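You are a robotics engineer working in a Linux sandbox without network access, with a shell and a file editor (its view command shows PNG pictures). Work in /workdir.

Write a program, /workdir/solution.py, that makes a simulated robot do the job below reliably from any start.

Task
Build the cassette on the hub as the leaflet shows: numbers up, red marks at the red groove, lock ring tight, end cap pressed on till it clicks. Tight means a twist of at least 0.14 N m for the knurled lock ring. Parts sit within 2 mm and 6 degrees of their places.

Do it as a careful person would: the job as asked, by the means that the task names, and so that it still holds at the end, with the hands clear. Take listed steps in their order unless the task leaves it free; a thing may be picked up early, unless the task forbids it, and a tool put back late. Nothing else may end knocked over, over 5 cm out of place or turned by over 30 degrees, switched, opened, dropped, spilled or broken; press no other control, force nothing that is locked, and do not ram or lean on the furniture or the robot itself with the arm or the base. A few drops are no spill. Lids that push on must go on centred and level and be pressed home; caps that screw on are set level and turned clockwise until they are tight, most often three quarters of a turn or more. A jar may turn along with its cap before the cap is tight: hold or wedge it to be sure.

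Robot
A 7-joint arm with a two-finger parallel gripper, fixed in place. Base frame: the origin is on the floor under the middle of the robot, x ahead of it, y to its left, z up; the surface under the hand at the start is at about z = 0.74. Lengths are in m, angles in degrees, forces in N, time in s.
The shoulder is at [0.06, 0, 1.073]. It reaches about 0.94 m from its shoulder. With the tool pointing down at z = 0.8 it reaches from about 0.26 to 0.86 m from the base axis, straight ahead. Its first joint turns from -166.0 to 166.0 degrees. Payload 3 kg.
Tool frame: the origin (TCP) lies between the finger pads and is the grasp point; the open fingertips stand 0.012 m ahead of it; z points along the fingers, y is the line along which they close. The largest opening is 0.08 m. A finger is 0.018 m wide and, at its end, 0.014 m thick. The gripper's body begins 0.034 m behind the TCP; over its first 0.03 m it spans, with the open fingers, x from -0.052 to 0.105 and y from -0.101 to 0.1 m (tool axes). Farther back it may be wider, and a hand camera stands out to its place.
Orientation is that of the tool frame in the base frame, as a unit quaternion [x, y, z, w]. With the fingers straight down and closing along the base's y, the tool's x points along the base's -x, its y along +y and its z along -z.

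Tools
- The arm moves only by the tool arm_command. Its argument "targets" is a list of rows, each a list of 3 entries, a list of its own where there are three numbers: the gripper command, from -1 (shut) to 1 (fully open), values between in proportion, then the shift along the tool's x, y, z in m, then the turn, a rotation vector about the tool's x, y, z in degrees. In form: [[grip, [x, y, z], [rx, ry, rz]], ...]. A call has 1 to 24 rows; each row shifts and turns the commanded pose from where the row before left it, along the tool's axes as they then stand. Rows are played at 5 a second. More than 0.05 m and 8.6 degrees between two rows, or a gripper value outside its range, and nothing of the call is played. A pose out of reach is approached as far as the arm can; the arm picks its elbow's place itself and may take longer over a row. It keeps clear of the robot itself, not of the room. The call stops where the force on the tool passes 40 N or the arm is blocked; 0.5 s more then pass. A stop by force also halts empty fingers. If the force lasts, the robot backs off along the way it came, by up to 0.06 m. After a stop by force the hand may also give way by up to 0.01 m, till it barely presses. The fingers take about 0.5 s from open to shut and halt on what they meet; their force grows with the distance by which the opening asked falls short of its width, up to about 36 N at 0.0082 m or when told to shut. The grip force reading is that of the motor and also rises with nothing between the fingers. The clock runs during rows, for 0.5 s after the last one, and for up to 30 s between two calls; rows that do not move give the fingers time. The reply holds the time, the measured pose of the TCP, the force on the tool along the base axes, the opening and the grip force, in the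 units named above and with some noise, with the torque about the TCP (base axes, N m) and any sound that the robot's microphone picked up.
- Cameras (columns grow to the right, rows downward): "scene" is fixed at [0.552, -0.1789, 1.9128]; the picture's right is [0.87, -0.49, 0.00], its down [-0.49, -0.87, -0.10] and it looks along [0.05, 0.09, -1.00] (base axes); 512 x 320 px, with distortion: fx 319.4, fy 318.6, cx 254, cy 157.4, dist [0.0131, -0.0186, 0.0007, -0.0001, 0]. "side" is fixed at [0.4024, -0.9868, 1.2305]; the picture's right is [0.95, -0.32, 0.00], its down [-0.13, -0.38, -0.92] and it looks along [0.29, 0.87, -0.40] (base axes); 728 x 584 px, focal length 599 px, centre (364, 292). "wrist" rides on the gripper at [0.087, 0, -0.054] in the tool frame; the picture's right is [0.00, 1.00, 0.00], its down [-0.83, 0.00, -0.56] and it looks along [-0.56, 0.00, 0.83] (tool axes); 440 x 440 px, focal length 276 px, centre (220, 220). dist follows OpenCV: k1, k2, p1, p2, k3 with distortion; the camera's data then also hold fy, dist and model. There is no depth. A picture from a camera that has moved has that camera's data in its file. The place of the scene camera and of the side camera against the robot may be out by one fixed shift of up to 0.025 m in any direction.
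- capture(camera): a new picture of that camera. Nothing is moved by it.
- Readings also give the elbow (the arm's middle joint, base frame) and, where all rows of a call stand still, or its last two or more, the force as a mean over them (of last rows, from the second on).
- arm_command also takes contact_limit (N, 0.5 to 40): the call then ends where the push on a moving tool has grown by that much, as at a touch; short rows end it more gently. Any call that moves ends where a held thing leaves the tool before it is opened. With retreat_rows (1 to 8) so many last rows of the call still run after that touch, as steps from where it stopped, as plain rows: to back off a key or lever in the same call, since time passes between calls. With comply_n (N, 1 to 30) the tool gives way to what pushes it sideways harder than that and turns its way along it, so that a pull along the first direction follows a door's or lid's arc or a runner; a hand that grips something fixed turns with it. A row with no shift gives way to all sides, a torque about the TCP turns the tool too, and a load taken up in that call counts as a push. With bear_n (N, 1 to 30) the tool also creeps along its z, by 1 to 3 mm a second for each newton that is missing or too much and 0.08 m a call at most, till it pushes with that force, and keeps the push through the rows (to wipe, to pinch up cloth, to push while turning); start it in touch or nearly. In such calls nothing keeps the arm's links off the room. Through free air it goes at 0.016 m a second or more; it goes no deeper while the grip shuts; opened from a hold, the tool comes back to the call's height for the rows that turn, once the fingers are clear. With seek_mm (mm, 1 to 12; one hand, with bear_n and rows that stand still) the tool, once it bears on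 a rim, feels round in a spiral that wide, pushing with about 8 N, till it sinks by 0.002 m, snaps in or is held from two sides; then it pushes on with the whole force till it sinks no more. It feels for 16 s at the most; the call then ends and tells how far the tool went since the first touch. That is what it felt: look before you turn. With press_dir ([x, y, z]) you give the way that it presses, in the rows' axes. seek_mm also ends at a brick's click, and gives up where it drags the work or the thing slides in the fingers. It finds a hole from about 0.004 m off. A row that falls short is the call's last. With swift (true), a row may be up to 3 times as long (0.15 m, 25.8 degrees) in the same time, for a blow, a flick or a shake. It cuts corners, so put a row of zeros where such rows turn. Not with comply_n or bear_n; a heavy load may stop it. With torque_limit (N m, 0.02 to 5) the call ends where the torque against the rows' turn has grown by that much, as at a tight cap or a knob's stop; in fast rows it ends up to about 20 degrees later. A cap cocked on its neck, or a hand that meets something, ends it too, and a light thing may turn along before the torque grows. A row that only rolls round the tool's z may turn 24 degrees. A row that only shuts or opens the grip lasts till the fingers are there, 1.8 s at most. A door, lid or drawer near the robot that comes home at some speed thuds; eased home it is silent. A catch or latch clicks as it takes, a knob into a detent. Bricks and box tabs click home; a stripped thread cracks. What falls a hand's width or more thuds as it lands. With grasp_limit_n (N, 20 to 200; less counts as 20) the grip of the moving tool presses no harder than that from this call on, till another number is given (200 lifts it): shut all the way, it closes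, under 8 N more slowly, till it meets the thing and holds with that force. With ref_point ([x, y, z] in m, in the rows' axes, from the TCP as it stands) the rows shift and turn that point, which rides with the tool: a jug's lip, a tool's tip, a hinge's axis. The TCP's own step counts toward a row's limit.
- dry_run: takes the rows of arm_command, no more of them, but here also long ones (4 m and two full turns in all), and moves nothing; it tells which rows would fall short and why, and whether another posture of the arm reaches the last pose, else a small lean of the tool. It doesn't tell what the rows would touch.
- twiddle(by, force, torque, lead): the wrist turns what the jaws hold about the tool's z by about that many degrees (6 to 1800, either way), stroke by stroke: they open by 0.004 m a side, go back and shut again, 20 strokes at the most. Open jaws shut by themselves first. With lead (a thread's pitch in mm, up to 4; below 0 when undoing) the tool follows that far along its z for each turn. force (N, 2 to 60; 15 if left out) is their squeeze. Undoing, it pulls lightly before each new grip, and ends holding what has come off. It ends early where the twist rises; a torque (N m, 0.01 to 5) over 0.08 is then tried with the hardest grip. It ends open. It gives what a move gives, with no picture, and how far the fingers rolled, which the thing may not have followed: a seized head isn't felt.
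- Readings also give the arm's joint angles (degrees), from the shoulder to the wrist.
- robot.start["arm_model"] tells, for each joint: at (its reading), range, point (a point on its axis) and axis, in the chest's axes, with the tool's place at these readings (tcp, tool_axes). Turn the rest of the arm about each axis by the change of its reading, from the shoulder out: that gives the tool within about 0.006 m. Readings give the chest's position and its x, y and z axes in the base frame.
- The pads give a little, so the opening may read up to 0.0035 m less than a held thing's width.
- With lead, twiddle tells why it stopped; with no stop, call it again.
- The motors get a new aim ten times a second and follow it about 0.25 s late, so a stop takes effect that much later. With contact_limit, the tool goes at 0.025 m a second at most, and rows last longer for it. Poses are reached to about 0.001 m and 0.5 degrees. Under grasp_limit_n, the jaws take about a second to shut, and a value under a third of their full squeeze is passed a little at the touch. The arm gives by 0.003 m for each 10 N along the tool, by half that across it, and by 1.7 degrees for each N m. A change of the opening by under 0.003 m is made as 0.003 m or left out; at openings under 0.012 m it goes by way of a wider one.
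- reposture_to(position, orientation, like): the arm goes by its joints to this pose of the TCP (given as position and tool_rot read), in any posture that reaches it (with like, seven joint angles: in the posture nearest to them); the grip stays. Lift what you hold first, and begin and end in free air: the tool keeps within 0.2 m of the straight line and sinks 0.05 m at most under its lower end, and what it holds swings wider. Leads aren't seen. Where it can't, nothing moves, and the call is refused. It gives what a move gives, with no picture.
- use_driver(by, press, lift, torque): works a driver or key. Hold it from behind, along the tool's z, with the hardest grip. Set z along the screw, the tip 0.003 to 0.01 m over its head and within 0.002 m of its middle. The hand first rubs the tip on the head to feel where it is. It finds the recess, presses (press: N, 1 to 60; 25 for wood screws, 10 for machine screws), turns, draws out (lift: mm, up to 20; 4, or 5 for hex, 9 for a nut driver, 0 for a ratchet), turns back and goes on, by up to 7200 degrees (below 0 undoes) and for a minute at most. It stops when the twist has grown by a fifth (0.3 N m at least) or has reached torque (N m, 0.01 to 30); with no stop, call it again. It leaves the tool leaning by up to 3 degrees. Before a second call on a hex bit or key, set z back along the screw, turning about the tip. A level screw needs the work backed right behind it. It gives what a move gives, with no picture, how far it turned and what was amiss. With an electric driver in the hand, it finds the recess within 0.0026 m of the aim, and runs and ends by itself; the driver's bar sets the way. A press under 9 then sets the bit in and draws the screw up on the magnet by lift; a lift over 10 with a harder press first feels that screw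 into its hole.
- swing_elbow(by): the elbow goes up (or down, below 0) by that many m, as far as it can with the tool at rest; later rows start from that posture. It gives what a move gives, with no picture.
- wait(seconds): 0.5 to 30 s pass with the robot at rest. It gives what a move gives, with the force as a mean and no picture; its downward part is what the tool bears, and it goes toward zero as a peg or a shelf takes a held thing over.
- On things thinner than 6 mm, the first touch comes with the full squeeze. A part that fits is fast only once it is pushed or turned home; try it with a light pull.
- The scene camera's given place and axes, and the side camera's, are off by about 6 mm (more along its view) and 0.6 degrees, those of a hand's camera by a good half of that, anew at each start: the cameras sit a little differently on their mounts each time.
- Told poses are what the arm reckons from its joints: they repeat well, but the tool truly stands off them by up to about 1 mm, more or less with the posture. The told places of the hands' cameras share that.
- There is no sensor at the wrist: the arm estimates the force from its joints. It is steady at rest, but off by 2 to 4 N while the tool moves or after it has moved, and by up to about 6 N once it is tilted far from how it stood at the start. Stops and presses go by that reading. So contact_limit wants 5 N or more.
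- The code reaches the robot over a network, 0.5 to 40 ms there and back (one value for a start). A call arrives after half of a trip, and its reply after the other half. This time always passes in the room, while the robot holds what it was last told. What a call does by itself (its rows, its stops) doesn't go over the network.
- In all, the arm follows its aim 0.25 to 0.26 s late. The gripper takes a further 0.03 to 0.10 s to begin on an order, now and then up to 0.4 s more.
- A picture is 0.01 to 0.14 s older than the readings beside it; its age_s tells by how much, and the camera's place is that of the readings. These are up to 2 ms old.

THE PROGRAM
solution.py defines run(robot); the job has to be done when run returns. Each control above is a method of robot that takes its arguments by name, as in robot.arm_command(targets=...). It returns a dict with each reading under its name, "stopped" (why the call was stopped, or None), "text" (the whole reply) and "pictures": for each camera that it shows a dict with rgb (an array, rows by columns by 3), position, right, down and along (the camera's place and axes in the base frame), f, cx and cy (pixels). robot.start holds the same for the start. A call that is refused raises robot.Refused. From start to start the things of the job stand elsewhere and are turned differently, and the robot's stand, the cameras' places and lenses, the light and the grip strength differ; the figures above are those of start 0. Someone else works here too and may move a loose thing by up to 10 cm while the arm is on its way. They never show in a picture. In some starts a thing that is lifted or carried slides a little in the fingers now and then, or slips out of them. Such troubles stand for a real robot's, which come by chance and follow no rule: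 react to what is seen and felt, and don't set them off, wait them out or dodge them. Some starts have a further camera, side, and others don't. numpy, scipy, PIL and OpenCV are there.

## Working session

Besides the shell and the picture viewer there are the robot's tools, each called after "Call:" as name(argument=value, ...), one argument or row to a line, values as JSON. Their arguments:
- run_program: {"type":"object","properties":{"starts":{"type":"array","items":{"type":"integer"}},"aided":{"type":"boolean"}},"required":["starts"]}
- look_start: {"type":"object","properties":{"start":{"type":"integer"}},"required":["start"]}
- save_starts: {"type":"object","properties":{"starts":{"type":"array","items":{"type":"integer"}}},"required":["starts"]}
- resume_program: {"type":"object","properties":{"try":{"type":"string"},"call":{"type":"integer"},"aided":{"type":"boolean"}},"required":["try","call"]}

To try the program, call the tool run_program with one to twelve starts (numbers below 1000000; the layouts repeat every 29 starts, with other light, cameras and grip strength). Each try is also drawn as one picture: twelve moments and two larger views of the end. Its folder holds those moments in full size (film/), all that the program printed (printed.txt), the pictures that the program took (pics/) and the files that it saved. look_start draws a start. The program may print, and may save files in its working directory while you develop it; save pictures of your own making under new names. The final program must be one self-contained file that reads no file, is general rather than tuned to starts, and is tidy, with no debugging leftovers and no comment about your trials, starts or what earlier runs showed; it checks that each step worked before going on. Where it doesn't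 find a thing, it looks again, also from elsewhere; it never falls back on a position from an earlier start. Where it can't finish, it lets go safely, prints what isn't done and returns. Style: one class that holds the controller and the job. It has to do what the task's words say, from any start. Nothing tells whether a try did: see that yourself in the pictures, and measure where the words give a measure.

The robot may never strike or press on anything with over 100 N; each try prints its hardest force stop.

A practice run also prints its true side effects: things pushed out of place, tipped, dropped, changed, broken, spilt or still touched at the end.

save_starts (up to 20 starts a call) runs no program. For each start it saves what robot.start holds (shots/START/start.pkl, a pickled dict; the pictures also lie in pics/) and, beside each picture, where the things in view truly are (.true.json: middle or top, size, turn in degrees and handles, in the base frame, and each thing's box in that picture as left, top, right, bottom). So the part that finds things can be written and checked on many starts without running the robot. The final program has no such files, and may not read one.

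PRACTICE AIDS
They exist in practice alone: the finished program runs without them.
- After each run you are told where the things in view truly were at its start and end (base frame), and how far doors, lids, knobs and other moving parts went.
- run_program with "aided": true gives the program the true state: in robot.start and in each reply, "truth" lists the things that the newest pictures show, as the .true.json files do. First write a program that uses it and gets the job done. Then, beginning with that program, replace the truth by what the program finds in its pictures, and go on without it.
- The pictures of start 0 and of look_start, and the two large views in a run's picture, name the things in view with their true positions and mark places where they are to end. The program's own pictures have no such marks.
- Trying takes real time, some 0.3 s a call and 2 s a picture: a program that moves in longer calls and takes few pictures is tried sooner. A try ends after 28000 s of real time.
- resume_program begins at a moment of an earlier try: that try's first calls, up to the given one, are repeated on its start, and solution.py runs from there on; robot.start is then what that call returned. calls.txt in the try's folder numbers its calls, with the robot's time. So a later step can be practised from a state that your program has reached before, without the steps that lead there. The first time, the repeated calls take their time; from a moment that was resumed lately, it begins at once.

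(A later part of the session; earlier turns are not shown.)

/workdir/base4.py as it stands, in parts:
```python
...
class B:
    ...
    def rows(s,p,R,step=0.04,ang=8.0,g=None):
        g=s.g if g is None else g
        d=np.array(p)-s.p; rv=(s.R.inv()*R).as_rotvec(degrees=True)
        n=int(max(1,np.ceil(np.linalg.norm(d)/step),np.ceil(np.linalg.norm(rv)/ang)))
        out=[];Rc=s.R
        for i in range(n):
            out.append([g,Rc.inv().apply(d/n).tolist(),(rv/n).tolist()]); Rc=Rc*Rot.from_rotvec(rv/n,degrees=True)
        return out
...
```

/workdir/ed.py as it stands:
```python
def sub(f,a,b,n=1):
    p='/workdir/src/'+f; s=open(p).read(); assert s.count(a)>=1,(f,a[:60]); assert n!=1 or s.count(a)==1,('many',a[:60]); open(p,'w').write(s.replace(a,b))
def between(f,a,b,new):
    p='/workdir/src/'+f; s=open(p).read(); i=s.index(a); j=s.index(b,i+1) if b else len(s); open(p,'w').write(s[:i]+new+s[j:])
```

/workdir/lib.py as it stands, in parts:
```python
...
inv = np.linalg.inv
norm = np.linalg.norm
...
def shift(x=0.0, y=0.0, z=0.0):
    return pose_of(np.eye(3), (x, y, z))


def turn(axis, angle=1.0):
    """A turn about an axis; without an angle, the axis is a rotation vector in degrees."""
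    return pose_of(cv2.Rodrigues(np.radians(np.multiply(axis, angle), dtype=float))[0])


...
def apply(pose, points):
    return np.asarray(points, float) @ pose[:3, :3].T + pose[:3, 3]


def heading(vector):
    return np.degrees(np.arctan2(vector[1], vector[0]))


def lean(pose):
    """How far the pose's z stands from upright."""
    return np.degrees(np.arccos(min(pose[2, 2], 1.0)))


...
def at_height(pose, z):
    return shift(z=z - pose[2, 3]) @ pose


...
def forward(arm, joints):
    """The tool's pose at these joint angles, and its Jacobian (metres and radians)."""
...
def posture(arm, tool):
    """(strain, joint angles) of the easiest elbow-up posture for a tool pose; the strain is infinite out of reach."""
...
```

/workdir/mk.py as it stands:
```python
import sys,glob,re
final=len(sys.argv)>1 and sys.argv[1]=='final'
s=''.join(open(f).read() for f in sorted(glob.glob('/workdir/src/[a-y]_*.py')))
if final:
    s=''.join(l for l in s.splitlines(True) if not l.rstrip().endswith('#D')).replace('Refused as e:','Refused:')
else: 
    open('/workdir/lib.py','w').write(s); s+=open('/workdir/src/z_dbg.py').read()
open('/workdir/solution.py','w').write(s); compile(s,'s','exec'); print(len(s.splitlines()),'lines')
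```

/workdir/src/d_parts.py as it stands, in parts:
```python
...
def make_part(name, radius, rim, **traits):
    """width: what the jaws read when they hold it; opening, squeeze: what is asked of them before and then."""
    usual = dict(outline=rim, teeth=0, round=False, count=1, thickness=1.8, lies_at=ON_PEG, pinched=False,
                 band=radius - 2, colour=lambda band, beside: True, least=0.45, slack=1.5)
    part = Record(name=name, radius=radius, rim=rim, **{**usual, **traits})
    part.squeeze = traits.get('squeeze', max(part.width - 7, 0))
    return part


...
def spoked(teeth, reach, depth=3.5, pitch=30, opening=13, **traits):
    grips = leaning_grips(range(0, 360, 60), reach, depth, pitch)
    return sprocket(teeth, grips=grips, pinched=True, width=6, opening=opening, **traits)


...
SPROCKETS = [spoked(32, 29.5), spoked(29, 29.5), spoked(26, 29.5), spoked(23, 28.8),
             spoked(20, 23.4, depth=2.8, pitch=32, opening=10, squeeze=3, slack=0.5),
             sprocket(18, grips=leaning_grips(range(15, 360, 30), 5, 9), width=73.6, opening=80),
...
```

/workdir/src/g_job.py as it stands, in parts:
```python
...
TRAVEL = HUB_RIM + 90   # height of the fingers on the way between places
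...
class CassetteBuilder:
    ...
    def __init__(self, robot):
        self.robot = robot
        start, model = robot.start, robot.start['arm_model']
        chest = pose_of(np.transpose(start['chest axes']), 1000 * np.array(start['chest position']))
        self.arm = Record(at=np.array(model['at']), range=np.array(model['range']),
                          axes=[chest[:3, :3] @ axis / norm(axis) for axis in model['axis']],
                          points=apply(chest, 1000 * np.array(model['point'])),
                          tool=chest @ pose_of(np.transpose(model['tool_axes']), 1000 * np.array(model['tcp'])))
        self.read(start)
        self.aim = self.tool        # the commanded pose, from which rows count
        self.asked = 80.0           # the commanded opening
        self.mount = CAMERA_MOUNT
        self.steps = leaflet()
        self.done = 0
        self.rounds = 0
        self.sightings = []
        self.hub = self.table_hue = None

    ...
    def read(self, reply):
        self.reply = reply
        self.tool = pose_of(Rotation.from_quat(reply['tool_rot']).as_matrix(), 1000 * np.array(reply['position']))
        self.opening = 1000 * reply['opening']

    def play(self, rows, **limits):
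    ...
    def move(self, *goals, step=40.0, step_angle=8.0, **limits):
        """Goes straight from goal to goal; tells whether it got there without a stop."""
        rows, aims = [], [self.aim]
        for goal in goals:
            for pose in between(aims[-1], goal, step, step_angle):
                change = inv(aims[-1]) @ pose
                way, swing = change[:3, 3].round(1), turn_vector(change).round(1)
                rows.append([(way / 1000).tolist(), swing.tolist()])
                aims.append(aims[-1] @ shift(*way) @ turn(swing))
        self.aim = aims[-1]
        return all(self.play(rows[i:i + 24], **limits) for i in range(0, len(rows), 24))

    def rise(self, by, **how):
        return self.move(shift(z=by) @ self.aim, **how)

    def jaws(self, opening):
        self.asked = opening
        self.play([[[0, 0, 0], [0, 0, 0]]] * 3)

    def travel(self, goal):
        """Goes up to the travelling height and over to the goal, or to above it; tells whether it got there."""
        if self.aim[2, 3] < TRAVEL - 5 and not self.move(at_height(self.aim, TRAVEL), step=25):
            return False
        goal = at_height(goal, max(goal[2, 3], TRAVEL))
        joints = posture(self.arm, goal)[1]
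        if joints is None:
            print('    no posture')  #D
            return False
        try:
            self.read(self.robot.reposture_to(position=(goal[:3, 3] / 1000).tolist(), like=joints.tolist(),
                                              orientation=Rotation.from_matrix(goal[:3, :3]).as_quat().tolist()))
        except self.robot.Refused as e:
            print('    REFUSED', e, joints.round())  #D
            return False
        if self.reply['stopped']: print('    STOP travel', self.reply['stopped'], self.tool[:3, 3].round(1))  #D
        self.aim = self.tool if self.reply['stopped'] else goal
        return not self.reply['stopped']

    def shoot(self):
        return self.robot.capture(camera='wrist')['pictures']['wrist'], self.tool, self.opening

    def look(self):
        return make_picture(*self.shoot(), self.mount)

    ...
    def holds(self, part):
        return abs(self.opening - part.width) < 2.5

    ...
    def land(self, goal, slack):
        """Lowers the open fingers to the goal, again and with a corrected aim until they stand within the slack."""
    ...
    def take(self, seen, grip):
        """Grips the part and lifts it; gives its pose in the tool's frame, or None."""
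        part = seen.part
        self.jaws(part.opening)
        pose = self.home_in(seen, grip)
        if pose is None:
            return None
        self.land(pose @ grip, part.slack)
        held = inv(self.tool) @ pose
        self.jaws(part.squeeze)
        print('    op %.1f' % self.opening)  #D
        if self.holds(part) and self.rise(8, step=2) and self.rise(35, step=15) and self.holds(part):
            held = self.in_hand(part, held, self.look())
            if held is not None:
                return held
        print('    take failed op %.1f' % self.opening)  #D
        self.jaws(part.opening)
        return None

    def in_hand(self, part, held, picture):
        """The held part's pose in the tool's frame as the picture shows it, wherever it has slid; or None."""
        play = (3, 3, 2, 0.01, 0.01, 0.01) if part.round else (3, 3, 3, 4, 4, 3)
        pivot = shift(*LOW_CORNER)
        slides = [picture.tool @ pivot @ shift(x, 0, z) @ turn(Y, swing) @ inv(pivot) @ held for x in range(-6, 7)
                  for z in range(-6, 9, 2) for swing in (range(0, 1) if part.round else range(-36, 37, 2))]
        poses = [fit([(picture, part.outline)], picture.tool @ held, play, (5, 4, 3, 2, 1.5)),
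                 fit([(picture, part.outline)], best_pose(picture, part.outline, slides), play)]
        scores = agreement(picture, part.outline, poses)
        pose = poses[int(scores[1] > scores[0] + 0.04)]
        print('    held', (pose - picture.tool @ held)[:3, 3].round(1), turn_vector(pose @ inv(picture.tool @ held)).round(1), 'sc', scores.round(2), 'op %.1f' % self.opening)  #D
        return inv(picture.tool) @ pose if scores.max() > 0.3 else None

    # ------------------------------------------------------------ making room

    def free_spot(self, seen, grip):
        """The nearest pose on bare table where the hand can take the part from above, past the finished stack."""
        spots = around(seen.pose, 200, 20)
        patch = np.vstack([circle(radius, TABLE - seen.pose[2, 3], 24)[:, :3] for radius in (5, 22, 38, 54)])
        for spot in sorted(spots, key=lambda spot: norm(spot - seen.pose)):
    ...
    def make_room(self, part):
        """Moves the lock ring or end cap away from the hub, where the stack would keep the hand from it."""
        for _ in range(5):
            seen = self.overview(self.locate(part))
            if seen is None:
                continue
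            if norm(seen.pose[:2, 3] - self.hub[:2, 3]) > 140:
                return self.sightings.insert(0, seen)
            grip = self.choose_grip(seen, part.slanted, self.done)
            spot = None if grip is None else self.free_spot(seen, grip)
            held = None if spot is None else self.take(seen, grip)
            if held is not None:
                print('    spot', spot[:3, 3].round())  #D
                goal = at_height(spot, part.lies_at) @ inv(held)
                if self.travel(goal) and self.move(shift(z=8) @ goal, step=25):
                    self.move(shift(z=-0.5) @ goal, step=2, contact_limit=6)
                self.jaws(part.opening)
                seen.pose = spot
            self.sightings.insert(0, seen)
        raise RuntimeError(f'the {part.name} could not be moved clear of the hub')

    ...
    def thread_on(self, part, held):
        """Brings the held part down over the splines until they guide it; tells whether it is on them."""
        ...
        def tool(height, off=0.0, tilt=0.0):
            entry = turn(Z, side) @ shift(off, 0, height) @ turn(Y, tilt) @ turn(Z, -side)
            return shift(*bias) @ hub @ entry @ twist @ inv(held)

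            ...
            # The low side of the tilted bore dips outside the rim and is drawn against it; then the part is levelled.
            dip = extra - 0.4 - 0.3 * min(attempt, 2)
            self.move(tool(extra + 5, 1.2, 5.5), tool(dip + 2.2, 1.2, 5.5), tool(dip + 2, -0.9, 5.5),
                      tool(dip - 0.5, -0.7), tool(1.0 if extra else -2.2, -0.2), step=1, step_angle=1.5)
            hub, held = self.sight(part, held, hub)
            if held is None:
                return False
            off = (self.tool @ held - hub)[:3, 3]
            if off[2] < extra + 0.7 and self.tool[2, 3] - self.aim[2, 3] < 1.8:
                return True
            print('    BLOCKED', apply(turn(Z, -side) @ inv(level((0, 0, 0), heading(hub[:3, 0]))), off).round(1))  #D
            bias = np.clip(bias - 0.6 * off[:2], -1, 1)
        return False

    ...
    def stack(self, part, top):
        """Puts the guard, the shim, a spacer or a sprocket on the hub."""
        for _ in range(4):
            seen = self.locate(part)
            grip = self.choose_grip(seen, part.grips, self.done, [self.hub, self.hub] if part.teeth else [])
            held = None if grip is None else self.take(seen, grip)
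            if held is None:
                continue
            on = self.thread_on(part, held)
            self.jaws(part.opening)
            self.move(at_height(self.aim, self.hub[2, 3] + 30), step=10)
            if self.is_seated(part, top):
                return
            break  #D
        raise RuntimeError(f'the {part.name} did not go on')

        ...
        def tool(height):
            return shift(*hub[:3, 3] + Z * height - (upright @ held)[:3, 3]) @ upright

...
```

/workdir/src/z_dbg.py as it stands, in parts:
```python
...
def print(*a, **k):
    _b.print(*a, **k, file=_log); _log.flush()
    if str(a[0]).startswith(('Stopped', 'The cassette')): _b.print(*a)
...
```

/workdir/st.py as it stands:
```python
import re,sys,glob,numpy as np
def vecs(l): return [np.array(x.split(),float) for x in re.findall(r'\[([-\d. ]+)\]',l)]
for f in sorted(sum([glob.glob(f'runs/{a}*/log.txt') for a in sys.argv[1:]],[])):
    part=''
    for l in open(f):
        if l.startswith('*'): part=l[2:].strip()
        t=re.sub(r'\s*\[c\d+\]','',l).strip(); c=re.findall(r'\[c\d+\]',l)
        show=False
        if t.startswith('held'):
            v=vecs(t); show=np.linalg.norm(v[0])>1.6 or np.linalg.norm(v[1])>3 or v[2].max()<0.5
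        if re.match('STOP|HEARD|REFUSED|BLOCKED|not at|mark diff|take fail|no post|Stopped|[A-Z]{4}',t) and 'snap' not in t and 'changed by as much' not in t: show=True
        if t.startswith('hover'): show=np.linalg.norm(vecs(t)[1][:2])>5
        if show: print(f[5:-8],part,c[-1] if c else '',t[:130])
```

```bash
cd /workdir && python3 - <<'E'
from ed import *
sub('d_parts.py','spoked(20, 23.4, depth=2.8, pitch=32, opening=10, squeeze=3, slack=0.5),','spoked(20, 23, depth=2, pitch=40, opening=10, squeeze=0, slack=0.6, slide=(1, 0, -0.6)),')
sub('d_parts.py',"least=0.45, slack=1.5)","least=0.45, slack=1.5, slide=None)")
between('g_job.py','        self.aim = aims[-1]\n','    def rise(','''        self.aim = aims[-1]
        if all(self.play(rows[i:i + 24], **limits) for i in range(0, len(rows), 24)):
            return True
        return 'left the tool' in self.reply['stopped'] and self.move(goals[-1], step=step, **limits)

''')
between('g_job.py','    def travel(self, goal):','    def shoot(','''    def hop(self, goal, joints):
        try:
            self.read(self.robot.reposture_to(position=(goal[:3, 3] / 1000).tolist(), like=joints.tolist(),
                                              orientation=Rotation.from_matrix(goal[:3, :3]).as_quat().tolist()))
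        except self.robot.Refused as e:
            print('    REFUSED', e, np.round(self.reply['joint angles']), joints.round())  #D
            return False
        if self.reply['stopped']: print('    STOP travel', self.reply['stopped'], self.tool[:3, 3].round(1))  #D
        self.aim = self.tool if self.reply['stopped'] else goal
        return not self.reply['stopped']

    def travel(self, goal):
        """Goes up to the travelling height and over to the goal, or to above it; tells whether it got there."""
        if self.aim[2, 3] < TRAVEL - 5 and not self.move(at_height(self.aim, TRAVEL), step=25):
            return False
        goal = at_height(goal, max(goal[2, 3], TRAVEL))
        joints = posture(self.arm, goal)[1]
        if joints is None:
            print('    no posture')  #D
            return False
        for most in (60, 30, 20):
            start = np.array(self.reply['joint angles'])
            hops = 1 + int(abs(joints - start)[1:6].max() / most)
            for between_joints in np.linspace(start, joints, hops + 1)[1:-1]:
                via = forward(self.arm, between_joints)[0]
                self.hop(at_height(via, max(via[2, 3], TRAVEL + 50)), between_joints)
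            if self.hop(goal, joints):
                return True
        return False

''')
sub('g_job.py','''        self.land(pose @ grip, part.slack)
        held = inv(self.tool) @ pose
        self.jaws(part.squeeze)
        print('    op %.1f' % self.opening)  #D
        if self.holds(part) and self.rise(8, step=2) and self.rise(35, step=15) and self.holds(part):
            held = self.in_hand(part, held, self.look())
            if held is not None:
                return held
        print('    take failed op %.1f' % self.opening)  #D
        self.jaws(part.opening)
        return None
''','''        self.land(pose @ grip, part.slack)
        if part.slide:
            self.move(shift(*apply(turn(Z, heading(-self.aim[:3, 0])), part.slide)) @ self.aim, step=0.5)
        expected = inv(self.tool) @ pose
        self.origin = Record(tool=self.tool, seen=seen)
        seen.pose = pose
        self.jaws(part.squeeze)
        print('    op %.1f' % self.opening, self.reply['finger_force'])  #D
        if self.holds(part) and self.rise(8, step=2) and self.rise(25, step=15) and self.holds(part):
            held = self.in_hand(part, expected, self.look())
            if held is not None and lean(inv(expected) @ held) < 12:
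                return held
        print('    take failed op %.1f' % self.opening)  #D
        self.put_back()
        return None

    def set_down(self, goal, opening):
        """Lowers what is held to the goal, or until it touches, and lets go."""
        if norm((goal - self.aim)[:2, 3]) < 5 or self.travel(goal):
            self.move(shift(z=12) @ goal, step=25, contact_limit=None)
        self.move(goal, step=2, contact_limit=6)
        self.jaws(opening)

    def put_back(self):
        """Returns a part that is still in the fingers to where it was taken from."""
        seen = self.origin.seen
        if self.opening > seen.part.squeeze + 2:
            print('    PUTBACK')  #D
            self.set_down(shift(z=0.5) @ self.origin.tool, seen.part.opening)
        self.sightings.insert(0, seen)
''')
sub('g_job.py',", step=25, contact_limit=None)",", step=25)")
sub('g_job.py','''                goal = at_height(spot, part.lies_at) @ inv(held)
                if self.travel(goal) and self.move(shift(z=8) @ goal, step=25):
                    self.move(shift(z=-0.5) @ goal, step=2, contact_limit=6)
                self.jaws(part.opening)
                seen.pose = spot
            self.sightings.insert(0, seen)
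''','''                self.set_down(shift(*(spot - seen.pose)[:2, 3], -0.5) @ self.origin.tool, part.opening)
                seen.pose = spot
            self.sightings = [seen] + [other for other in self.sightings if other.part is not part]
''')
sub('g_job.py','''            if off[2] < extra + 0.7 and self.tool[2, 3] - self.aim[2, 3] < 1.8:
''','''            if off[2] + 0.29 * lean(self.tool @ held) < extra + 0.8:
''')
sub('g_job.py','''            on = self.thread_on(part, held)
            self.jaws(part.opening)
''','''            if not self.thread_on(part, held):
                print('    NOTON op %.1f' % self.opening)  #D
                self.put_back()
                break  #D
                continue
            self.jaws(part.opening)
''')
sub('g_job.py',"self.hub = self.table_hue = None","self.hub = self.table_hue = self.origin = None")
E
python3 mk.py
```

```text
1092 lines
```

Call:
run_program(
  starts=[11,12,13,14,15,16,17,18],
)

```text
start 11: the program ran to its end; ended at 876 s after 560 calls; force stops 0; side effects: none; picture: runs/033_start11/film.png
truly, at the start (base frame, m): spoke guard middle [0.864, 0.317, 0.765], turned -95.0 degrees; gold shim middle [0.757, 0.246, 0.765], turned -95.0 degrees; thirty-two tooth sprocket middle [0.828, -0.207, 0.765], turned -116.0 degrees; black spacer middle [0.61, 0.118, 0.765], turned -95.0 degrees; twenty-nine tooth sprocket middle [0.859, 0.152, 0.765], turned -45.0 degrees; black spacer middle [0.617, 0.193, 0.765], turned -95.0 degrees; twenty-six tooth sprocket middle [0.866, -0.358, 0.765], turned -61.0 degrees; black spacer middle [0.596, -0.177, 0.765], turned -81.0 degrees; twenty-three tooth sprocket middle [0.713, 0.15, 0.765], turned -120.0 degrees; black spacer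 middle [0.607, -0.251, 0.765], turned -81.0 degrees; twenty tooth sprocket middle [0.741, -0.402, 0.765], turned -21.0 degrees; black spacer middle [0.618, -0.325, 0.765], turned -81.0 degrees; eighteen tooth sprocket middle [0.722, 0.36, 0.765], turned -65.0 degrees; black spacer middle [0.629, -0.399, 0.765], turned -81.0 degrees; sixteen tooth sprocket middle [0.687, -0.182, 0.765], turned -136.0 degrees; black spacer middle [0.63, 0.338, 0.765], turned -95.0 degrees
truly, at the end (base frame, m): spoke guard middle [0.7, -0.001, 0.85], turned 0.0 degrees; gold shim middle [0.7, -0.001, 0.853], turned -37.0 degrees; thirty-two tooth sprocket middle [0.7, 0.0, 0.855], turned -90.0 degrees; black spacer middle [0.699, 0.0, 0.878], turned -178.0 degrees; twenty-nine tooth sprocket middle [0.7, 0.0, 0.859], turned -90.0 degrees; black spacer middle [0.7, -0.001, 0.874], turned -124.0 degrees; twenty-six tooth sprocket middle [0.7, 0.0, 0.863], turned -90.0 degrees; black spacer middle [0.7, -0.001, 0.857], turned -28.0 degrees; twenty-three tooth sprocket middle [0.7, 0.0, 0.868], turned -90.0 degrees; black spacer middle [0.7, -0.001, 0.865], turned -81.0 degrees; twenty tooth sprocket middle [0.7, 0.0, 0.872], turned -90.0 degrees; black spacer middle [0.7, 0.0, 0.861], turned -81.0 degrees; eighteen tooth sprocket middle [0.7, 0.0, 0.876], turned -90.0 degrees; black spacer middle [0.7, -0.001, 0.87], turned -117.0 degrees; sixteen tooth sprocket middle [0.699, 0.0, 0.88], turned -90.0 degrees; black spacer middle [0.7, -0.001, 0.882], turned -91.0 degrees
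The cassette is built: lock ring tight, end cap clicked on.

start 12: the program ran to its end; ended at 922 s after 602 calls; force stops 0; side effects: none; picture: runs/033_start12/film.png
truly, at the start (base frame, m): spoke guard middle [0.776, 0.263, 0.765], turned -92.0 degrees; gold shim middle [0.673, 0.186, 0.765], turned -92.0 degrees; thirty-two tooth sprocket middle [0.633, -0.323, 0.765], turned -119.0 degrees; black spacer middle [0.533, 0.051, 0.765], turned -92.0 degrees; twenty-nine tooth sprocket middle [0.78, 0.097, 0.765], turned -42.0 degrees; black spacer middle [0.536, 0.126, 0.765], turned -92.0 degrees; twenty-six tooth sprocket middle [0.664, -0.475, 0.765], turned -64.0 degrees; black spacer middle [0.403, -0.281, 0.765], turned -84.0 degrees; twenty-three tooth sprocket middle [0.635, 0.088, 0.765], turned -117.0 degrees; black spacer middle [0.411, -0.355, 0.765], turned -84.0 degrees; twenty tooth sprocket middle [0.537, -0.513, 0.765], turned -24.0 degrees; black spacer middle [0.418, -0.43, 0.765], turned -84.0 degrees; eighteen tooth sprocket middle [0.633, 0.298, 0.765], turned -62.0 degrees; black spacer middle [0.425, -0.505, 0.765], turned -84.0 degrees; sixteen tooth sprocket middle [0.494, -0.29, 0.765], turned -139.0 degrees; black spacer middle [0.541, 0.271, 0.765], turned -92.0 degrees
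truly, at the end (base frame, m): spoke guard middle [0.6, -0.1, 0.85], turned 1.0 degrees; gold shim middle [0.6, -0.101, 0.853], turned -95.0 degrees; thirty-two tooth sprocket middle [0.6, -0.1, 0.855], turned -90.0 degrees; black spacer middle [0.6, -0.1, 0.861], turned -152.0 degrees; twenty-nine tooth sprocket middle [0.6, -0.1, 0.859], turned -90.0 degrees; black spacer middle [0.6, -0.101, 0.865], turned -92.0 degrees; twenty-six tooth sprocket middle [0.6, -0.1, 0.863], turned -90.0 degrees; black spacer middle [0.6, -0.101, 0.857], turned -84.0 degrees; twenty-three tooth sprocket middle [0.6, -0.1, 0.868], turned -90.0 degrees; black spacer middle [0.6, -0.1, 0.878], turned -24.0 degrees; twenty tooth sprocket middle [0.6, -0.1, 0.872], turned -90.0 degrees; black spacer middle [0.6, -0.1, 0.882], turned -29.0 degrees; eighteen tooth sprocket middle [0.6, -0.1, 0.876], turned -90.0 degrees; black spacer middle [0.6, -0.1, 0.87], turned -23.0 degrees; sixteen tooth sprocket middle [0.599, -0.1, 0.88], turned -90.0 degrees; black spacer middle [0.6, -0.101, 0.874], turned -89.0 degrees
The cassette is built: lock ring tight, end cap clicked on.

start 13: the program ran to its end; ended at 171 s after 124 calls; force stops 0; side effects: none; picture: runs/033_start13/film.png
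truly, at the start (base frame, m): spoke guard middle [0.621, 0.204, 0.765], turned -70.0 degrees; gold shim middle [0.556, 0.093, 0.765], turned -70.0 degrees; thirty-two tooth sprocket middle [0.781, -0.307, 0.765], turned -124.0 degrees; black spacer middle [0.478, -0.085, 0.765], turned -70.0 degrees; twenty-nine tooth sprocket middle [0.688, 0.053, 0.765], turned -20.0 degrees; black spacer middle [0.452, -0.015, 0.765], turned -70.0 degrees; twenty-six tooth sprocket middle [0.797, -0.462, 0.765], turned -69.0 degrees; black spacer middle [0.555, -0.245, 0.765], turned -89.0 degrees; twenty-three tooth sprocket middle [0.558, -0.012, 0.765], turned -95.0 degrees; black spacer middle [0.556, -0.32, 0.765], turned -89.0 degrees; twenty tooth sprocket middle [0.667, -0.488, 0.765], turned -29.0 degrees; black spacer middle [0.556, -0.395, 0.765], turned -89.0 degrees; eighteen tooth sprocket middle [0.475, 0.181, 0.765], turned -40.0 degrees; black spacer middle [0.557, -0.47, 0.765], turned -89.0 degrees; sixteen tooth sprocket middle [0.645, -0.263, 0.765], turned -144.0 degrees; black spacer middle [0.401, 0.121, 0.765], turned -70.0 degrees
truly, at the end (base frame, m): spoke guard middle [0.65, -0.15, 0.85], turned -119.0 degrees; gold shim middle [0.65, -0.151, 0.853], turned -100.0 degrees; thirty-two tooth sprocket middle [0.65, -0.15, 0.855], turned -90.0 degrees; black spacer middle [0.478, -0.085, 0.765], turned -70.0 degrees; twenty-nine tooth sprocket middle [0.688, 0.053, 0.765], turned -20.0 degrees; black spacer middle [0.452, -0.015, 0.765], turned -70.0 degrees; twenty-six tooth sprocket middle [0.797, -0.462, 0.765], turned -69.0 degrees; black spacer middle [0.555, -0.245, 0.765], turned -89.0 degrees; twenty-three tooth sprocket middle [0.558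, -0.012, 0.765], turned -95.0 degrees; black spacer middle [0.556, -0.32, 0.765], turned -89.0 degrees; twenty tooth sprocket middle [0.667, -0.488, 0.765], turned -29.0 degrees; black spacer middle [0.556, -0.395, 0.765], turned -89.0 degrees; eighteen tooth sprocket middle [0.475, 0.181, 0.765], turned -40.0 degrees; black spacer middle [0.557, -0.47, 0.765], turned -89.0 degrees; sixteen tooth sprocket middle [0.645, -0.263, 0.765], turned -144.0 degrees; black spacer middle [0.292, 0.172, 0.741], turned 90.0 degrees
Stopped: the spacer did not go on. Not done: spacer, 29T sprocket, spacer, 26T sprocket, spacer, 23T sprocket, spacer, 20T sprocket, spacer, 18T sprocket, spacer, 16T sprocket, spacer, 14T sprocket, 12T sprocket, lock ring, end cap

start 14: the program ran to its end; ended at 175 s after 137 calls; force stops 0; side effects: none; picture: runs/033_start14/film.png
truly, at the start (base frame, m): spoke guard middle [0.757, 0.201, 0.765], turned -102.0 degrees; gold shim middle [0.642, 0.143, 0.765], turned -102.0 degrees; thirty-two tooth sprocket middle [0.721, -0.376, 0.765], turned -115.0 degrees; black spacer middle [0.481, 0.035, 0.765], turned -102.0 degrees; twenty-nine tooth sprocket middle [0.732, 0.038, 0.765], turned -52.0 degrees; black spacer middle [0.497, 0.108, 0.765], turned -102.0 degrees; twenty-six tooth sprocket middle [0.763, -0.526, 0.765], turned -60.0 degrees; black spacer middle [0.488, -0.352, 0.765], turned -80.0 degrees; twenty-three tooth sprocket middle [0.587, 0.053, 0.765], turned -127.0 degrees; black spacer middle [0.501, -0.426, 0.765], turned -80.0 degrees; twenty tooth sprocket middle [0.639, -0.573, 0.765], turned -20.0 degrees; black spacer middle [0.515, -0.499, 0.765], turned -80.0 degrees; eighteen tooth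 sprocket middle [0.621, 0.261, 0.765], turned -72.0 degrees; black spacer middle [0.528, -0.573, 0.765], turned -80.0 degrees; sixteen tooth sprocket middle [0.58, -0.354, 0.765], turned -135.0 degrees; black spacer middle [0.527, 0.25, 0.765], turned -102.0 degrees
truly, at the end (base frame, m): spoke guard middle [0.65, -0.15, 0.85], turned 0.0 degrees; gold shim middle [0.65, -0.151, 0.853], turned -102.0 degrees; thirty-two tooth sprocket middle [0.65, -0.15, 0.855], turned -90.0 degrees; black spacer middle [0.481, 0.035, 0.765], turned -102.0 degrees; twenty-nine tooth sprocket middle [0.732, 0.038, 0.765], turned -52.0 degrees; black spacer middle [0.496, 0.108, 0.765], turned -102.0 degrees; twenty-six tooth sprocket middle [0.763, -0.526, 0.765], turned -60.0 degrees; black spacer middle [0.488, -0.352, 0.765], turned -80.0 degrees; twenty-three tooth sprocket middle [0.587, 0.053, 0.765], turned -127.0 degrees; black spacer middle [0.501, -0.426, 0.765], turned -80.0 degrees; twenty tooth sprocket middle [0.639, -0.573, 0.765], turned -20.0 degrees; black spacer middle [0.515, -0.499, 0.765], turned -80.0 degrees; eighteen tooth sprocket middle [0.621, 0.261, 0.765], turned -72.0 degrees; black spacer middle [0.528, -0.573, 0.765], turned -80.0 degrees; sixteen tooth sprocket middle [0.58, -0.354, 0.765], turned -135.0 degrees; black spacer middle [0.646, -0.147, 0.885], turned -100.0 degrees
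Stopped: the spacer did not go on. Not done: spacer, 29T sprocket, spacer, 26T sprocket, spacer, 23T sprocket, spacer, 20T sprocket, spacer, 18T sprocket, spacer, 16T sprocket, spacer, 14T sprocket, 12T sprocket, lock ring, end cap

start 15: the program ran to its end; ended at 15 s after 13 calls; force stops 0; side effects: none; picture: runs/033_start15/film.png
truly, at the start (base frame, m): spoke guard middle [0.853, 0.219, 0.765], turned -77.0 degrees; gold shim middle [0.774, 0.118, 0.765], turned -77.0 degrees; thirty-two tooth sprocket middle [0.731, -0.388, 0.765], turned -124.0 degrees; black spacer middle [0.672, -0.048, 0.765], turned -77.0 degrees; twenty-nine tooth sprocket middle [0.899, 0.06, 0.765], turned -27.0 degrees; black spacer middle [0.656, 0.025, 0.765], turned -77.0 degrees; twenty-six tooth sprocket middle [0.749, -0.543, 0.765], turned -69.0 degrees; black spacer middle [0.505, -0.328, 0.765], turned -89.0 degrees; twenty-three tooth sprocket middle [0.761, 0.014, 0.765], turned -102.0 degrees; black spacer middle [0.506, -0.403, 0.765], turned -89.0 degrees; twenty tooth sprocket middle [0.619, -0.571, 0.765], turned -29.0 degrees; black spacer middle [0.508, -0.478, 0.765], turned -89.0 degrees; eighteen tooth sprocket middle [0.705, 0.216, 0.765], turned -47.0 degrees; black spacer middle [0.509, -0.553, 0.765], turned -89.0 degrees; sixteen tooth sprocket middle [0.594, -0.345, 0.765], turned -144.0 degrees; black spacer middle [0.624, 0.167, 0.765], turned -77.0 degrees
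truly, at the end (base frame, m): spoke guard middle [0.853, 0.219, 0.765], turned -77.0 degrees; gold shim middle [0.774, 0.118, 0.765], turned -77.0 degrees; thirty-two tooth sprocket middle [0.731, -0.388, 0.765], turned -124.0 degrees; black spacer middle [0.672, -0.048, 0.765], turned -77.0 degrees; twenty-nine tooth sprocket middle [0.899, 0.06, 0.765], turned -27.0 degrees; black spacer middle [0.656, 0.025, 0.765], turned -77.0 degrees; twenty-six tooth sprocket middle [0.749, -0.543, 0.765], turned -69.0 degrees; black spacer middle [0.505, -0.328, 0.765], turned -89.0 degrees; twenty-three tooth sprocket middle [0.761, 0.014, 0.765], turned -102.0 degrees; black spacer middle [0.506, -0.403, 0.765], turned -89.0 degrees; twenty tooth sprocket middle [0.619, -0.571, 0.765], turned -29.0 degrees; black spacer middle [0.508, -0.478, 0.765], turned -89.0 degrees; eighteen tooth sprocket middle [0.705, 0.216, 0.765], turned -47.0 degrees; black spacer middle [0.509, -0.553, 0.765], turned -89.0 degrees; sixteen tooth sprocket middle [0.594, -0.345, 0.765], turned -144.0 degrees; black spacer middle [0.624, 0.167, 0.765], turned -77.0 degrees
Stopped: the arm cannot look at the hub. Not done: spoke guard, gold shim, 32T sprocket, spacer, 29T sprocket, spacer, 26T sprocket, spacer, 23T sprocket, spacer, 20T sprocket, spacer, 18T sprocket, spacer, 16T sprocket, spacer, 14T sprocket, 12T sprocket, lock ring, end cap

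start 16: the program ran to its end; ended at 836 s after 547 calls; force stops 0; side effects: none; picture: runs/033_start16/film.png
truly, at the start (base frame, m): spoke guard middle [0.635, 0.277, 0.765], turned -107.0 degrees; gold shim middle [0.516, 0.229, 0.765], turned -107.0 degrees; thirty-two tooth sprocket middle [0.687, -0.268, 0.765], turned -121.0 degrees; black spacer middle [0.346, 0.134, 0.765], turned -107.0 degrees; twenty-nine tooth sprocket middle [0.597, 0.116, 0.765], turned -57.0 degrees; black spacer middle [0.368, 0.206, 0.765], turned -107.0 degrees; twenty-six tooth sprocket middle [0.714, -0.422, 0.765], turned -66.0 degrees; black spacer middle [0.457, -0.222, 0.765], turned -86.0 degrees; twenty-three tooth sprocket middle [0.454, 0.144, 0.765], turned -132.0 degrees; black spacer middle [0.463, -0.297, 0.765], turned -86.0 degrees; twenty tooth sprocket middle [0.586, -0.457, 0.765], turned -26.0 degrees; black spacer middle [0.469, -0.371, 0.765], turned -86.0 degrees; eighteen tooth sprocket middle [0.505, 0.348, 0.765], turned -77.0 degrees; black spacer middle [0.475, -0.446, 0.765], turned -86.0 degrees; sixteen tooth sprocket middle [0.548, -0.233, 0.765], turned -141.0 degrees; black spacer middle [0.41, 0.344, 0.765], turned -107.0 degrees
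truly, at the end (base frame, m): spoke guard middle [0.6, -0.05, 0.85], turned 180.0 degrees; gold shim middle [0.6, -0.051, 0.853], turned -107.0 degrees; thirty-two tooth sprocket middle [0.6, -0.05, 0.855], turned -90.0 degrees; black spacer middle [0.6, -0.051, 0.874], turned -137.0 degrees; twenty-nine tooth sprocket middle [0.6, -0.05, 0.859], turned -90.0 degrees; black spacer middle [0.6, -0.05, 0.878], turned -112.0 degrees; twenty-six tooth sprocket middle [0.6, -0.05, 0.863], turned -90.0 degrees; black spacer middle [0.6, -0.051, 0.882], turned -87.0 degrees; twenty-three tooth sprocket middle [0.6, -0.05, 0.868], turned -90.0 degrees; black spacer middle [0.6, -0.051, 0.857], turned -86.0 degrees; twenty tooth sprocket middle [0.6, -0.05, 0.872], turned -90.0 degrees; black spacer middle [0.6, -0.051, 0.861], turned -86.0 degrees; eighteen tooth sprocket middle [0.6, -0.05, 0.876], turned -91.0 degrees; black spacer middle [0.6, -0.05, 0.865], turned -56.0 degrees; sixteen tooth sprocket middle [0.599, -0.05, 0.88], turned -90.0 degrees; black spacer middle [0.6, -0.051, 0.87], turned -137.0 degrees
Stopped: the end cap did not click on. Not done: end cap

start 17: the program ran to its end; ended at 857 s after 564 calls; force stops 0; side effects: none; picture: runs/033_start17/film.png
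truly, at the start (base frame, m): spoke guard middle [0.784, 0.309, 0.765], turned -96.0 degrees; gold shim middle [0.675, 0.24, 0.765], turned -96.0 degrees; thirty-two tooth sprocket middle [0.742, -0.264, 0.765], turned -129.0 degrees; black spacer middle [0.525, 0.116, 0.765], turned -96.0 degrees; twenty-nine tooth sprocket middle [0.775, 0.144, 0.765], turned -46.0 degrees; black spacer middle [0.534, 0.191, 0.765], turned -96.0 degrees; twenty-six tooth sprocket middle [0.747, -0.419, 0.765], turned -74.0 degrees; black spacer middle [0.521, -0.185, 0.765], turned -94.0 degrees; twenty-three tooth sprocket middle [0.629, 0.145, 0.765], turned -121.0 degrees; black spacer middle [0.517, -0.26, 0.765], turned -94.0 degrees; twenty tooth sprocket middle [0.616, -0.436, 0.765], turned -34.0 degrees; black spacer middle [0.512, -0.335, 0.765], turned -94.0 degrees; eighteen tooth sprocket middle [0.643, 0.355, 0.765], turned -66.0 degrees; black spacer middle [0.507, -0.41, 0.765], turned -94.0 degrees; sixteen tooth sprocket middle [0.609, -0.209, 0.765], turned -149.0 degrees; black spacer middle [0.55, 0.335, 0.765], turned -96.0 degrees
truly, at the end (base frame, m): spoke guard middle [0.6, -0.05, 0.85], turned 120.0 degrees; gold shim middle [0.6, -0.051, 0.853], turned -97.0 degrees; thirty-two tooth sprocket middle [0.6, -0.05, 0.855], turned -90.0 degrees; black spacer middle [0.599, -0.05, 0.882], turned -156.0 degrees; twenty-nine tooth sprocket middle [0.6, -0.05, 0.859], turned -90.0 degrees; black spacer middle [0.6, -0.051, 0.878], turned -92.0 degrees; twenty-six tooth sprocket middle [0.6, -0.05, 0.863], turned -90.0 degrees; black spacer middle [0.601, -0.05, 0.857], turned -34.0 degrees; twenty-three tooth sprocket middle [0.6, -0.05, 0.868],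 turned -90.0 degrees; black spacer middle [0.6, -0.051, 0.865], turned -91.0 degrees; twenty tooth sprocket middle [0.6, -0.05, 0.872], turned -90.0 degrees; black spacer middle [0.6, -0.05, 0.874], turned -89.0 degrees; eighteen tooth sprocket middle [0.6, -0.05, 0.876], turned -90.0 degrees; black spacer middle [0.6, -0.05, 0.87], turned -94.0 degrees; sixteen tooth sprocket middle [0.599, -0.05, 0.88], turned -90.0 degrees; black spacer middle [0.6, -0.051, 0.861], turned -88.0 degrees
The cassette is built: lock ring tight, end cap clicked on.

start 18: the program ran to its end; ended at 878 s after 571 calls; force stops 0; side effects: none; picture: runs/033_start18/film.png
truly, at the start (base frame, m): spoke guard middle [0.598, 0.344, 0.765], turned -70.0 degrees; gold shim middle [0.532, 0.234, 0.765], turned -70.0 degrees; thirty-two tooth sprocket middle [0.72, -0.29, 0.765], turned -124.0 degrees; black spacer middle [0.454, 0.056, 0.765], turned -70.0 degrees; twenty-nine tooth sprocket middle [0.665, 0.193, 0.765], turned -20.0 degrees; black spacer middle [0.428, 0.127, 0.765], turned -70.0 degrees; twenty-six tooth sprocket middle [0.738, -0.445, 0.765], turned -69.0 degrees; black spacer middle [0.494, -0.229, 0.765], turned -89.0 degrees; twenty-three tooth sprocket middle [0.534, 0.129, 0.765], turned -95.0 degrees; black spacer middle [0.496, -0.304, 0.765], turned -89.0 degrees; twenty tooth sprocket middle [0.608, -0.471, 0.765], turned -29.0 degrees; black spacer middle [0.497, -0.379, 0.765], turned -89.0 degrees; eighteen tooth sprocket middle [0.452, 0.323, 0.765], turned -40.0 degrees; black spacer middle [0.498, -0.454, 0.765], turned -89.0 degrees; sixteen tooth sprocket middle [0.584, -0.246, 0.765], turned -144.0 degrees; black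 spacer middle [0.378, 0.263, 0.765], turned -70.0 degrees
truly, at the end (base frame, m): spoke guard middle [0.6, -0.05, 0.85], turned -60.0 degrees; gold shim middle [0.6, -0.05, 0.853], turned -67.0 degrees; thirty-two tooth sprocket middle [0.6, -0.05, 0.855], turned -90.0 degrees; black spacer middle [0.599, -0.051, 0.878], turned -160.0 degrees; twenty-nine tooth sprocket middle [0.6, -0.05, 0.859], turned -90.0 degrees; black spacer middle [0.6, -0.05, 0.874], turned -70.0 degrees; twenty-six tooth sprocket middle [0.6, -0.05, 0.863], turned -90.0 degrees; black spacer middle [0.6, -0.05, 0.857], turned -29.0 degrees; twenty-three tooth sprocket middle [0.6, -0.05, 0.868], turned -90.0 degrees; black spacer middle [0.6, -0.051, 0.861], turned -89.0 degrees; twenty tooth sprocket middle [0.6, -0.05, 0.872], turned -90.0 degrees; black spacer middle [0.6, -0.051, 0.865], turned -89.0 degrees; eighteen tooth sprocket middle [0.6, -0.05, 0.876], turned -89.0 degrees; black spacer middle [0.6, -0.051, 0.87], turned -89.0 degrees; sixteen tooth sprocket middle [0.599, -0.05, 0.88], turned -90.0 degrees; black spacer middle [0.6, -0.051, 0.882], turned -70.0 degrees
The cassette is built: lock ring tight, end cap clicked on.
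```

```bash
cd /workdir; python3 st.py 033 | grep -v "spacer.*held\|shim.*held" | cut -c1-190
```

```text
033_start11   REFUSED it found no way there; nothing moved [  18.   43.    4.   78.   -1.   29. -185.] [-9. 37.  0. 77. 22. 86. 44.]
033_start11 20T sprocket 371.9 [c090] held [ 0.3 -0.1  1.7] [ 0.4 -3.6 -0.6] sc [0.94 0.94] op 6.0
033_start11 16T sprocket 488.5 [c119] held [ 0. -0.  0.] [0.  0.1 0.1] sc [0.49 0.49] op 66.1
033_start11 16T sprocket 488.5 [c120] held [-0.2  0.1  0.1] [ 0.1 -0.6  0. ] sc [0.48 0.47] op 66.1
033_start11 14T sprocket 540.8  BLOCKED [ 0.2 -1.   1.4]
033_start12 20T sprocket 337.9 [c089] held [-0.2 -0.1  0.9] [0.7 0.3 0.1] sc [0.48 0.47] op 5.9
033_start12 16T sprocket 450.2 [c117] held [ 0.  -0.   0.1] [-0.2  0.4 -0.3] sc [0.44 0.43] op 65.9
033_start12 lock ring 561.7  STOP stopped in row 2: the held thing left the tool; the commanded pose is now the measured one [ 450.  -183.9  790.7] [-0.4, 0.1,
033_start12 lock ring 561.7  take failed op 30.2
033_start12 lock ring 561.7 [c145] not at hover
033_start12 lock ring 561.7 [c156] held [-0.2 -0.  -4.5] [-0. -0. -0.] sc [0.29 0.83] op 37.4
033_start13 spacer 150.2 [c038] NOTON op 34.4
033_start13 spacer 150.2  Stopped: the spacer did not go on. Not done: spacer, 29T sprocket, spacer, 26T sprocket, spacer, 23T sprocket, spacer, 20T sprocke
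033_start14  [c018] held [ 0.   0.1 -2.4] [-0.1 -3.3 -0.1] sc [0.89 0.89] op 10.7
033_start14 spacer 152.0 [c040] NOTON op 34.3
033_start14 spacer 152.0  Stopped: the spacer did not go on. Not done: spacer, 29T sprocket, spacer, 26T sprocket, spacer, 23T sprocket, spacer, 20T sprocke
033_start15   no posture
033_start15   Stopped: the arm cannot look at the hub. Not done: spoke guard, gold shim, 32T sprocket, spacer, 29T sprocket, spacer, 26T sprocke
033_start16 23T sprocket 289.7 [c076] held [ 0.   0.1 -1.6] [ 1.7 -2.1  0.1] sc [0.66 0.66] op 6.0
033_start16 20T sprocket 343.4 [c087] held [0.2 0.6 2.4] [-6.7  3.3 -0.6] sc [0.85 0.85] op 6.0
033_start16 20T sprocket 343.4 [c088] held [-0.1 -0.3  0.6] [0.5 0.4 0.3] sc [0.45 0.45] op 5.8
033_start16 20T sprocket 343.4 [c089] held [-0.   0.1 -0.4] [-0.8 -1.2 -0.4] sc [0.45 0.45] op 5.8
033_start16 20T sprocket 343.4 [c090] held [0.2 0.2 0.7] [-0.1  3.5  0.3] sc [0.43 0.43] op 5.8
033_start16 16T sprocket 454.7 [c116] held [-0.4 -0.1  0.3] [ 0.5 -0.8  0.1] sc [0.47 0.47] op 66.0
033_start16 16T sprocket 454.7 [c117] held [ 0.3  0.1 -0.3] [-0.3  0.1  0. ] sc [0.47 0.46] op 66.0
033_start16 16T sprocket 454.7 [c118] held [ 0.  0. -0.] [ 0.  -0.2 -0. ] sc [0.49 0.49] op 66.0
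033_start16 end cap 796.0 [c150] held [ 4.2  0.8 -1.6] [-0.  0. -0.] sc [0.83 0.82] op 18.2
033_start16 end cap 796.0 [c151] held [ 2.2  1.9 -1.6] [-0.  0. -0.] sc [0.83 0.83] op 18.2
033_start16 end cap 796.0  Stopped: the end cap did not click on. Not done: end cap
033_start17 20T sprocket 363.7  STOP stopped in row 2: the held thing left the tool; the commanded pose is now the measured one [600.7 -50.4 950. ] [-2.6, 0.4, -0
033_start17 20T sprocket 363.7 [c091] held [ 0.4 -0.4  1.7] [-3.   2.8  0. ] sc [0.9 0.9] op 5.8
033_start17 20T sprocket 363.7 [c092] held [0.1 0.2 0. ] [-0.3 -0.7  0.1] sc [0.44 0.43] op 5.8
033_start17 20T sprocket 363.7 [c093] held [-0.2 -0.3  0.2] [-0.5  0.4 -0.3] sc [0.44 0.47] op 5.8
033_start17 16T sprocket 472.6 [c121] held [-0.1  0.1  0.3] [ 0.  -0.3  0.2] sc [0.47 0.47] op 65.9
033_start17 14T sprocket 523.3 [c134] held [-0.2 -0.1  0.1] [ 0.6 -0.1  0.1] sc [0.47 0.47] op 58.3
033_start18 26T sprocket 230.0  STOP stopped in row 2: the held thing left the tool; the commanded pose is now the measured one [ 742.7 -416.7  809.5] [0.3, -0.7,
033_start18 26T sprocket 230.0  take failed op 0.0
033_start18 26T sprocket 230.0 [c061] held [0.3 1.9 5.6] [-13.5   3.2  -0.3] sc [0.85 0.85] op 5.7
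033_start18 26T sprocket 230.0  take failed op 5.7
033_start18 26T sprocket 230.0  PUTBACK
033_start18 20T sprocket 367.7  STOP stopped in row 2: the held thing left the tool; the commanded pose is now the measured one [600.7 -50.9 919.5] [1.0, -0.6, 0.
033_start18 20T sprocket 367.7 [c092] held [0.3 0.  0.7] [-3.4  1.9 -0.2] sc [0.91 0.91] op 5.7
033_start18 20T sprocket 367.7 [c093] held [ 0.1 -0.4  0.4] [0.8 0.4 0.3] sc [0.42 0.42] op 5.7
033_start18 20T sprocket 367.7 [c094] held [0.1 0.2 0.3] [ 0.6  0.6 -0.3] sc [0.43 0.44] op 5.7
```

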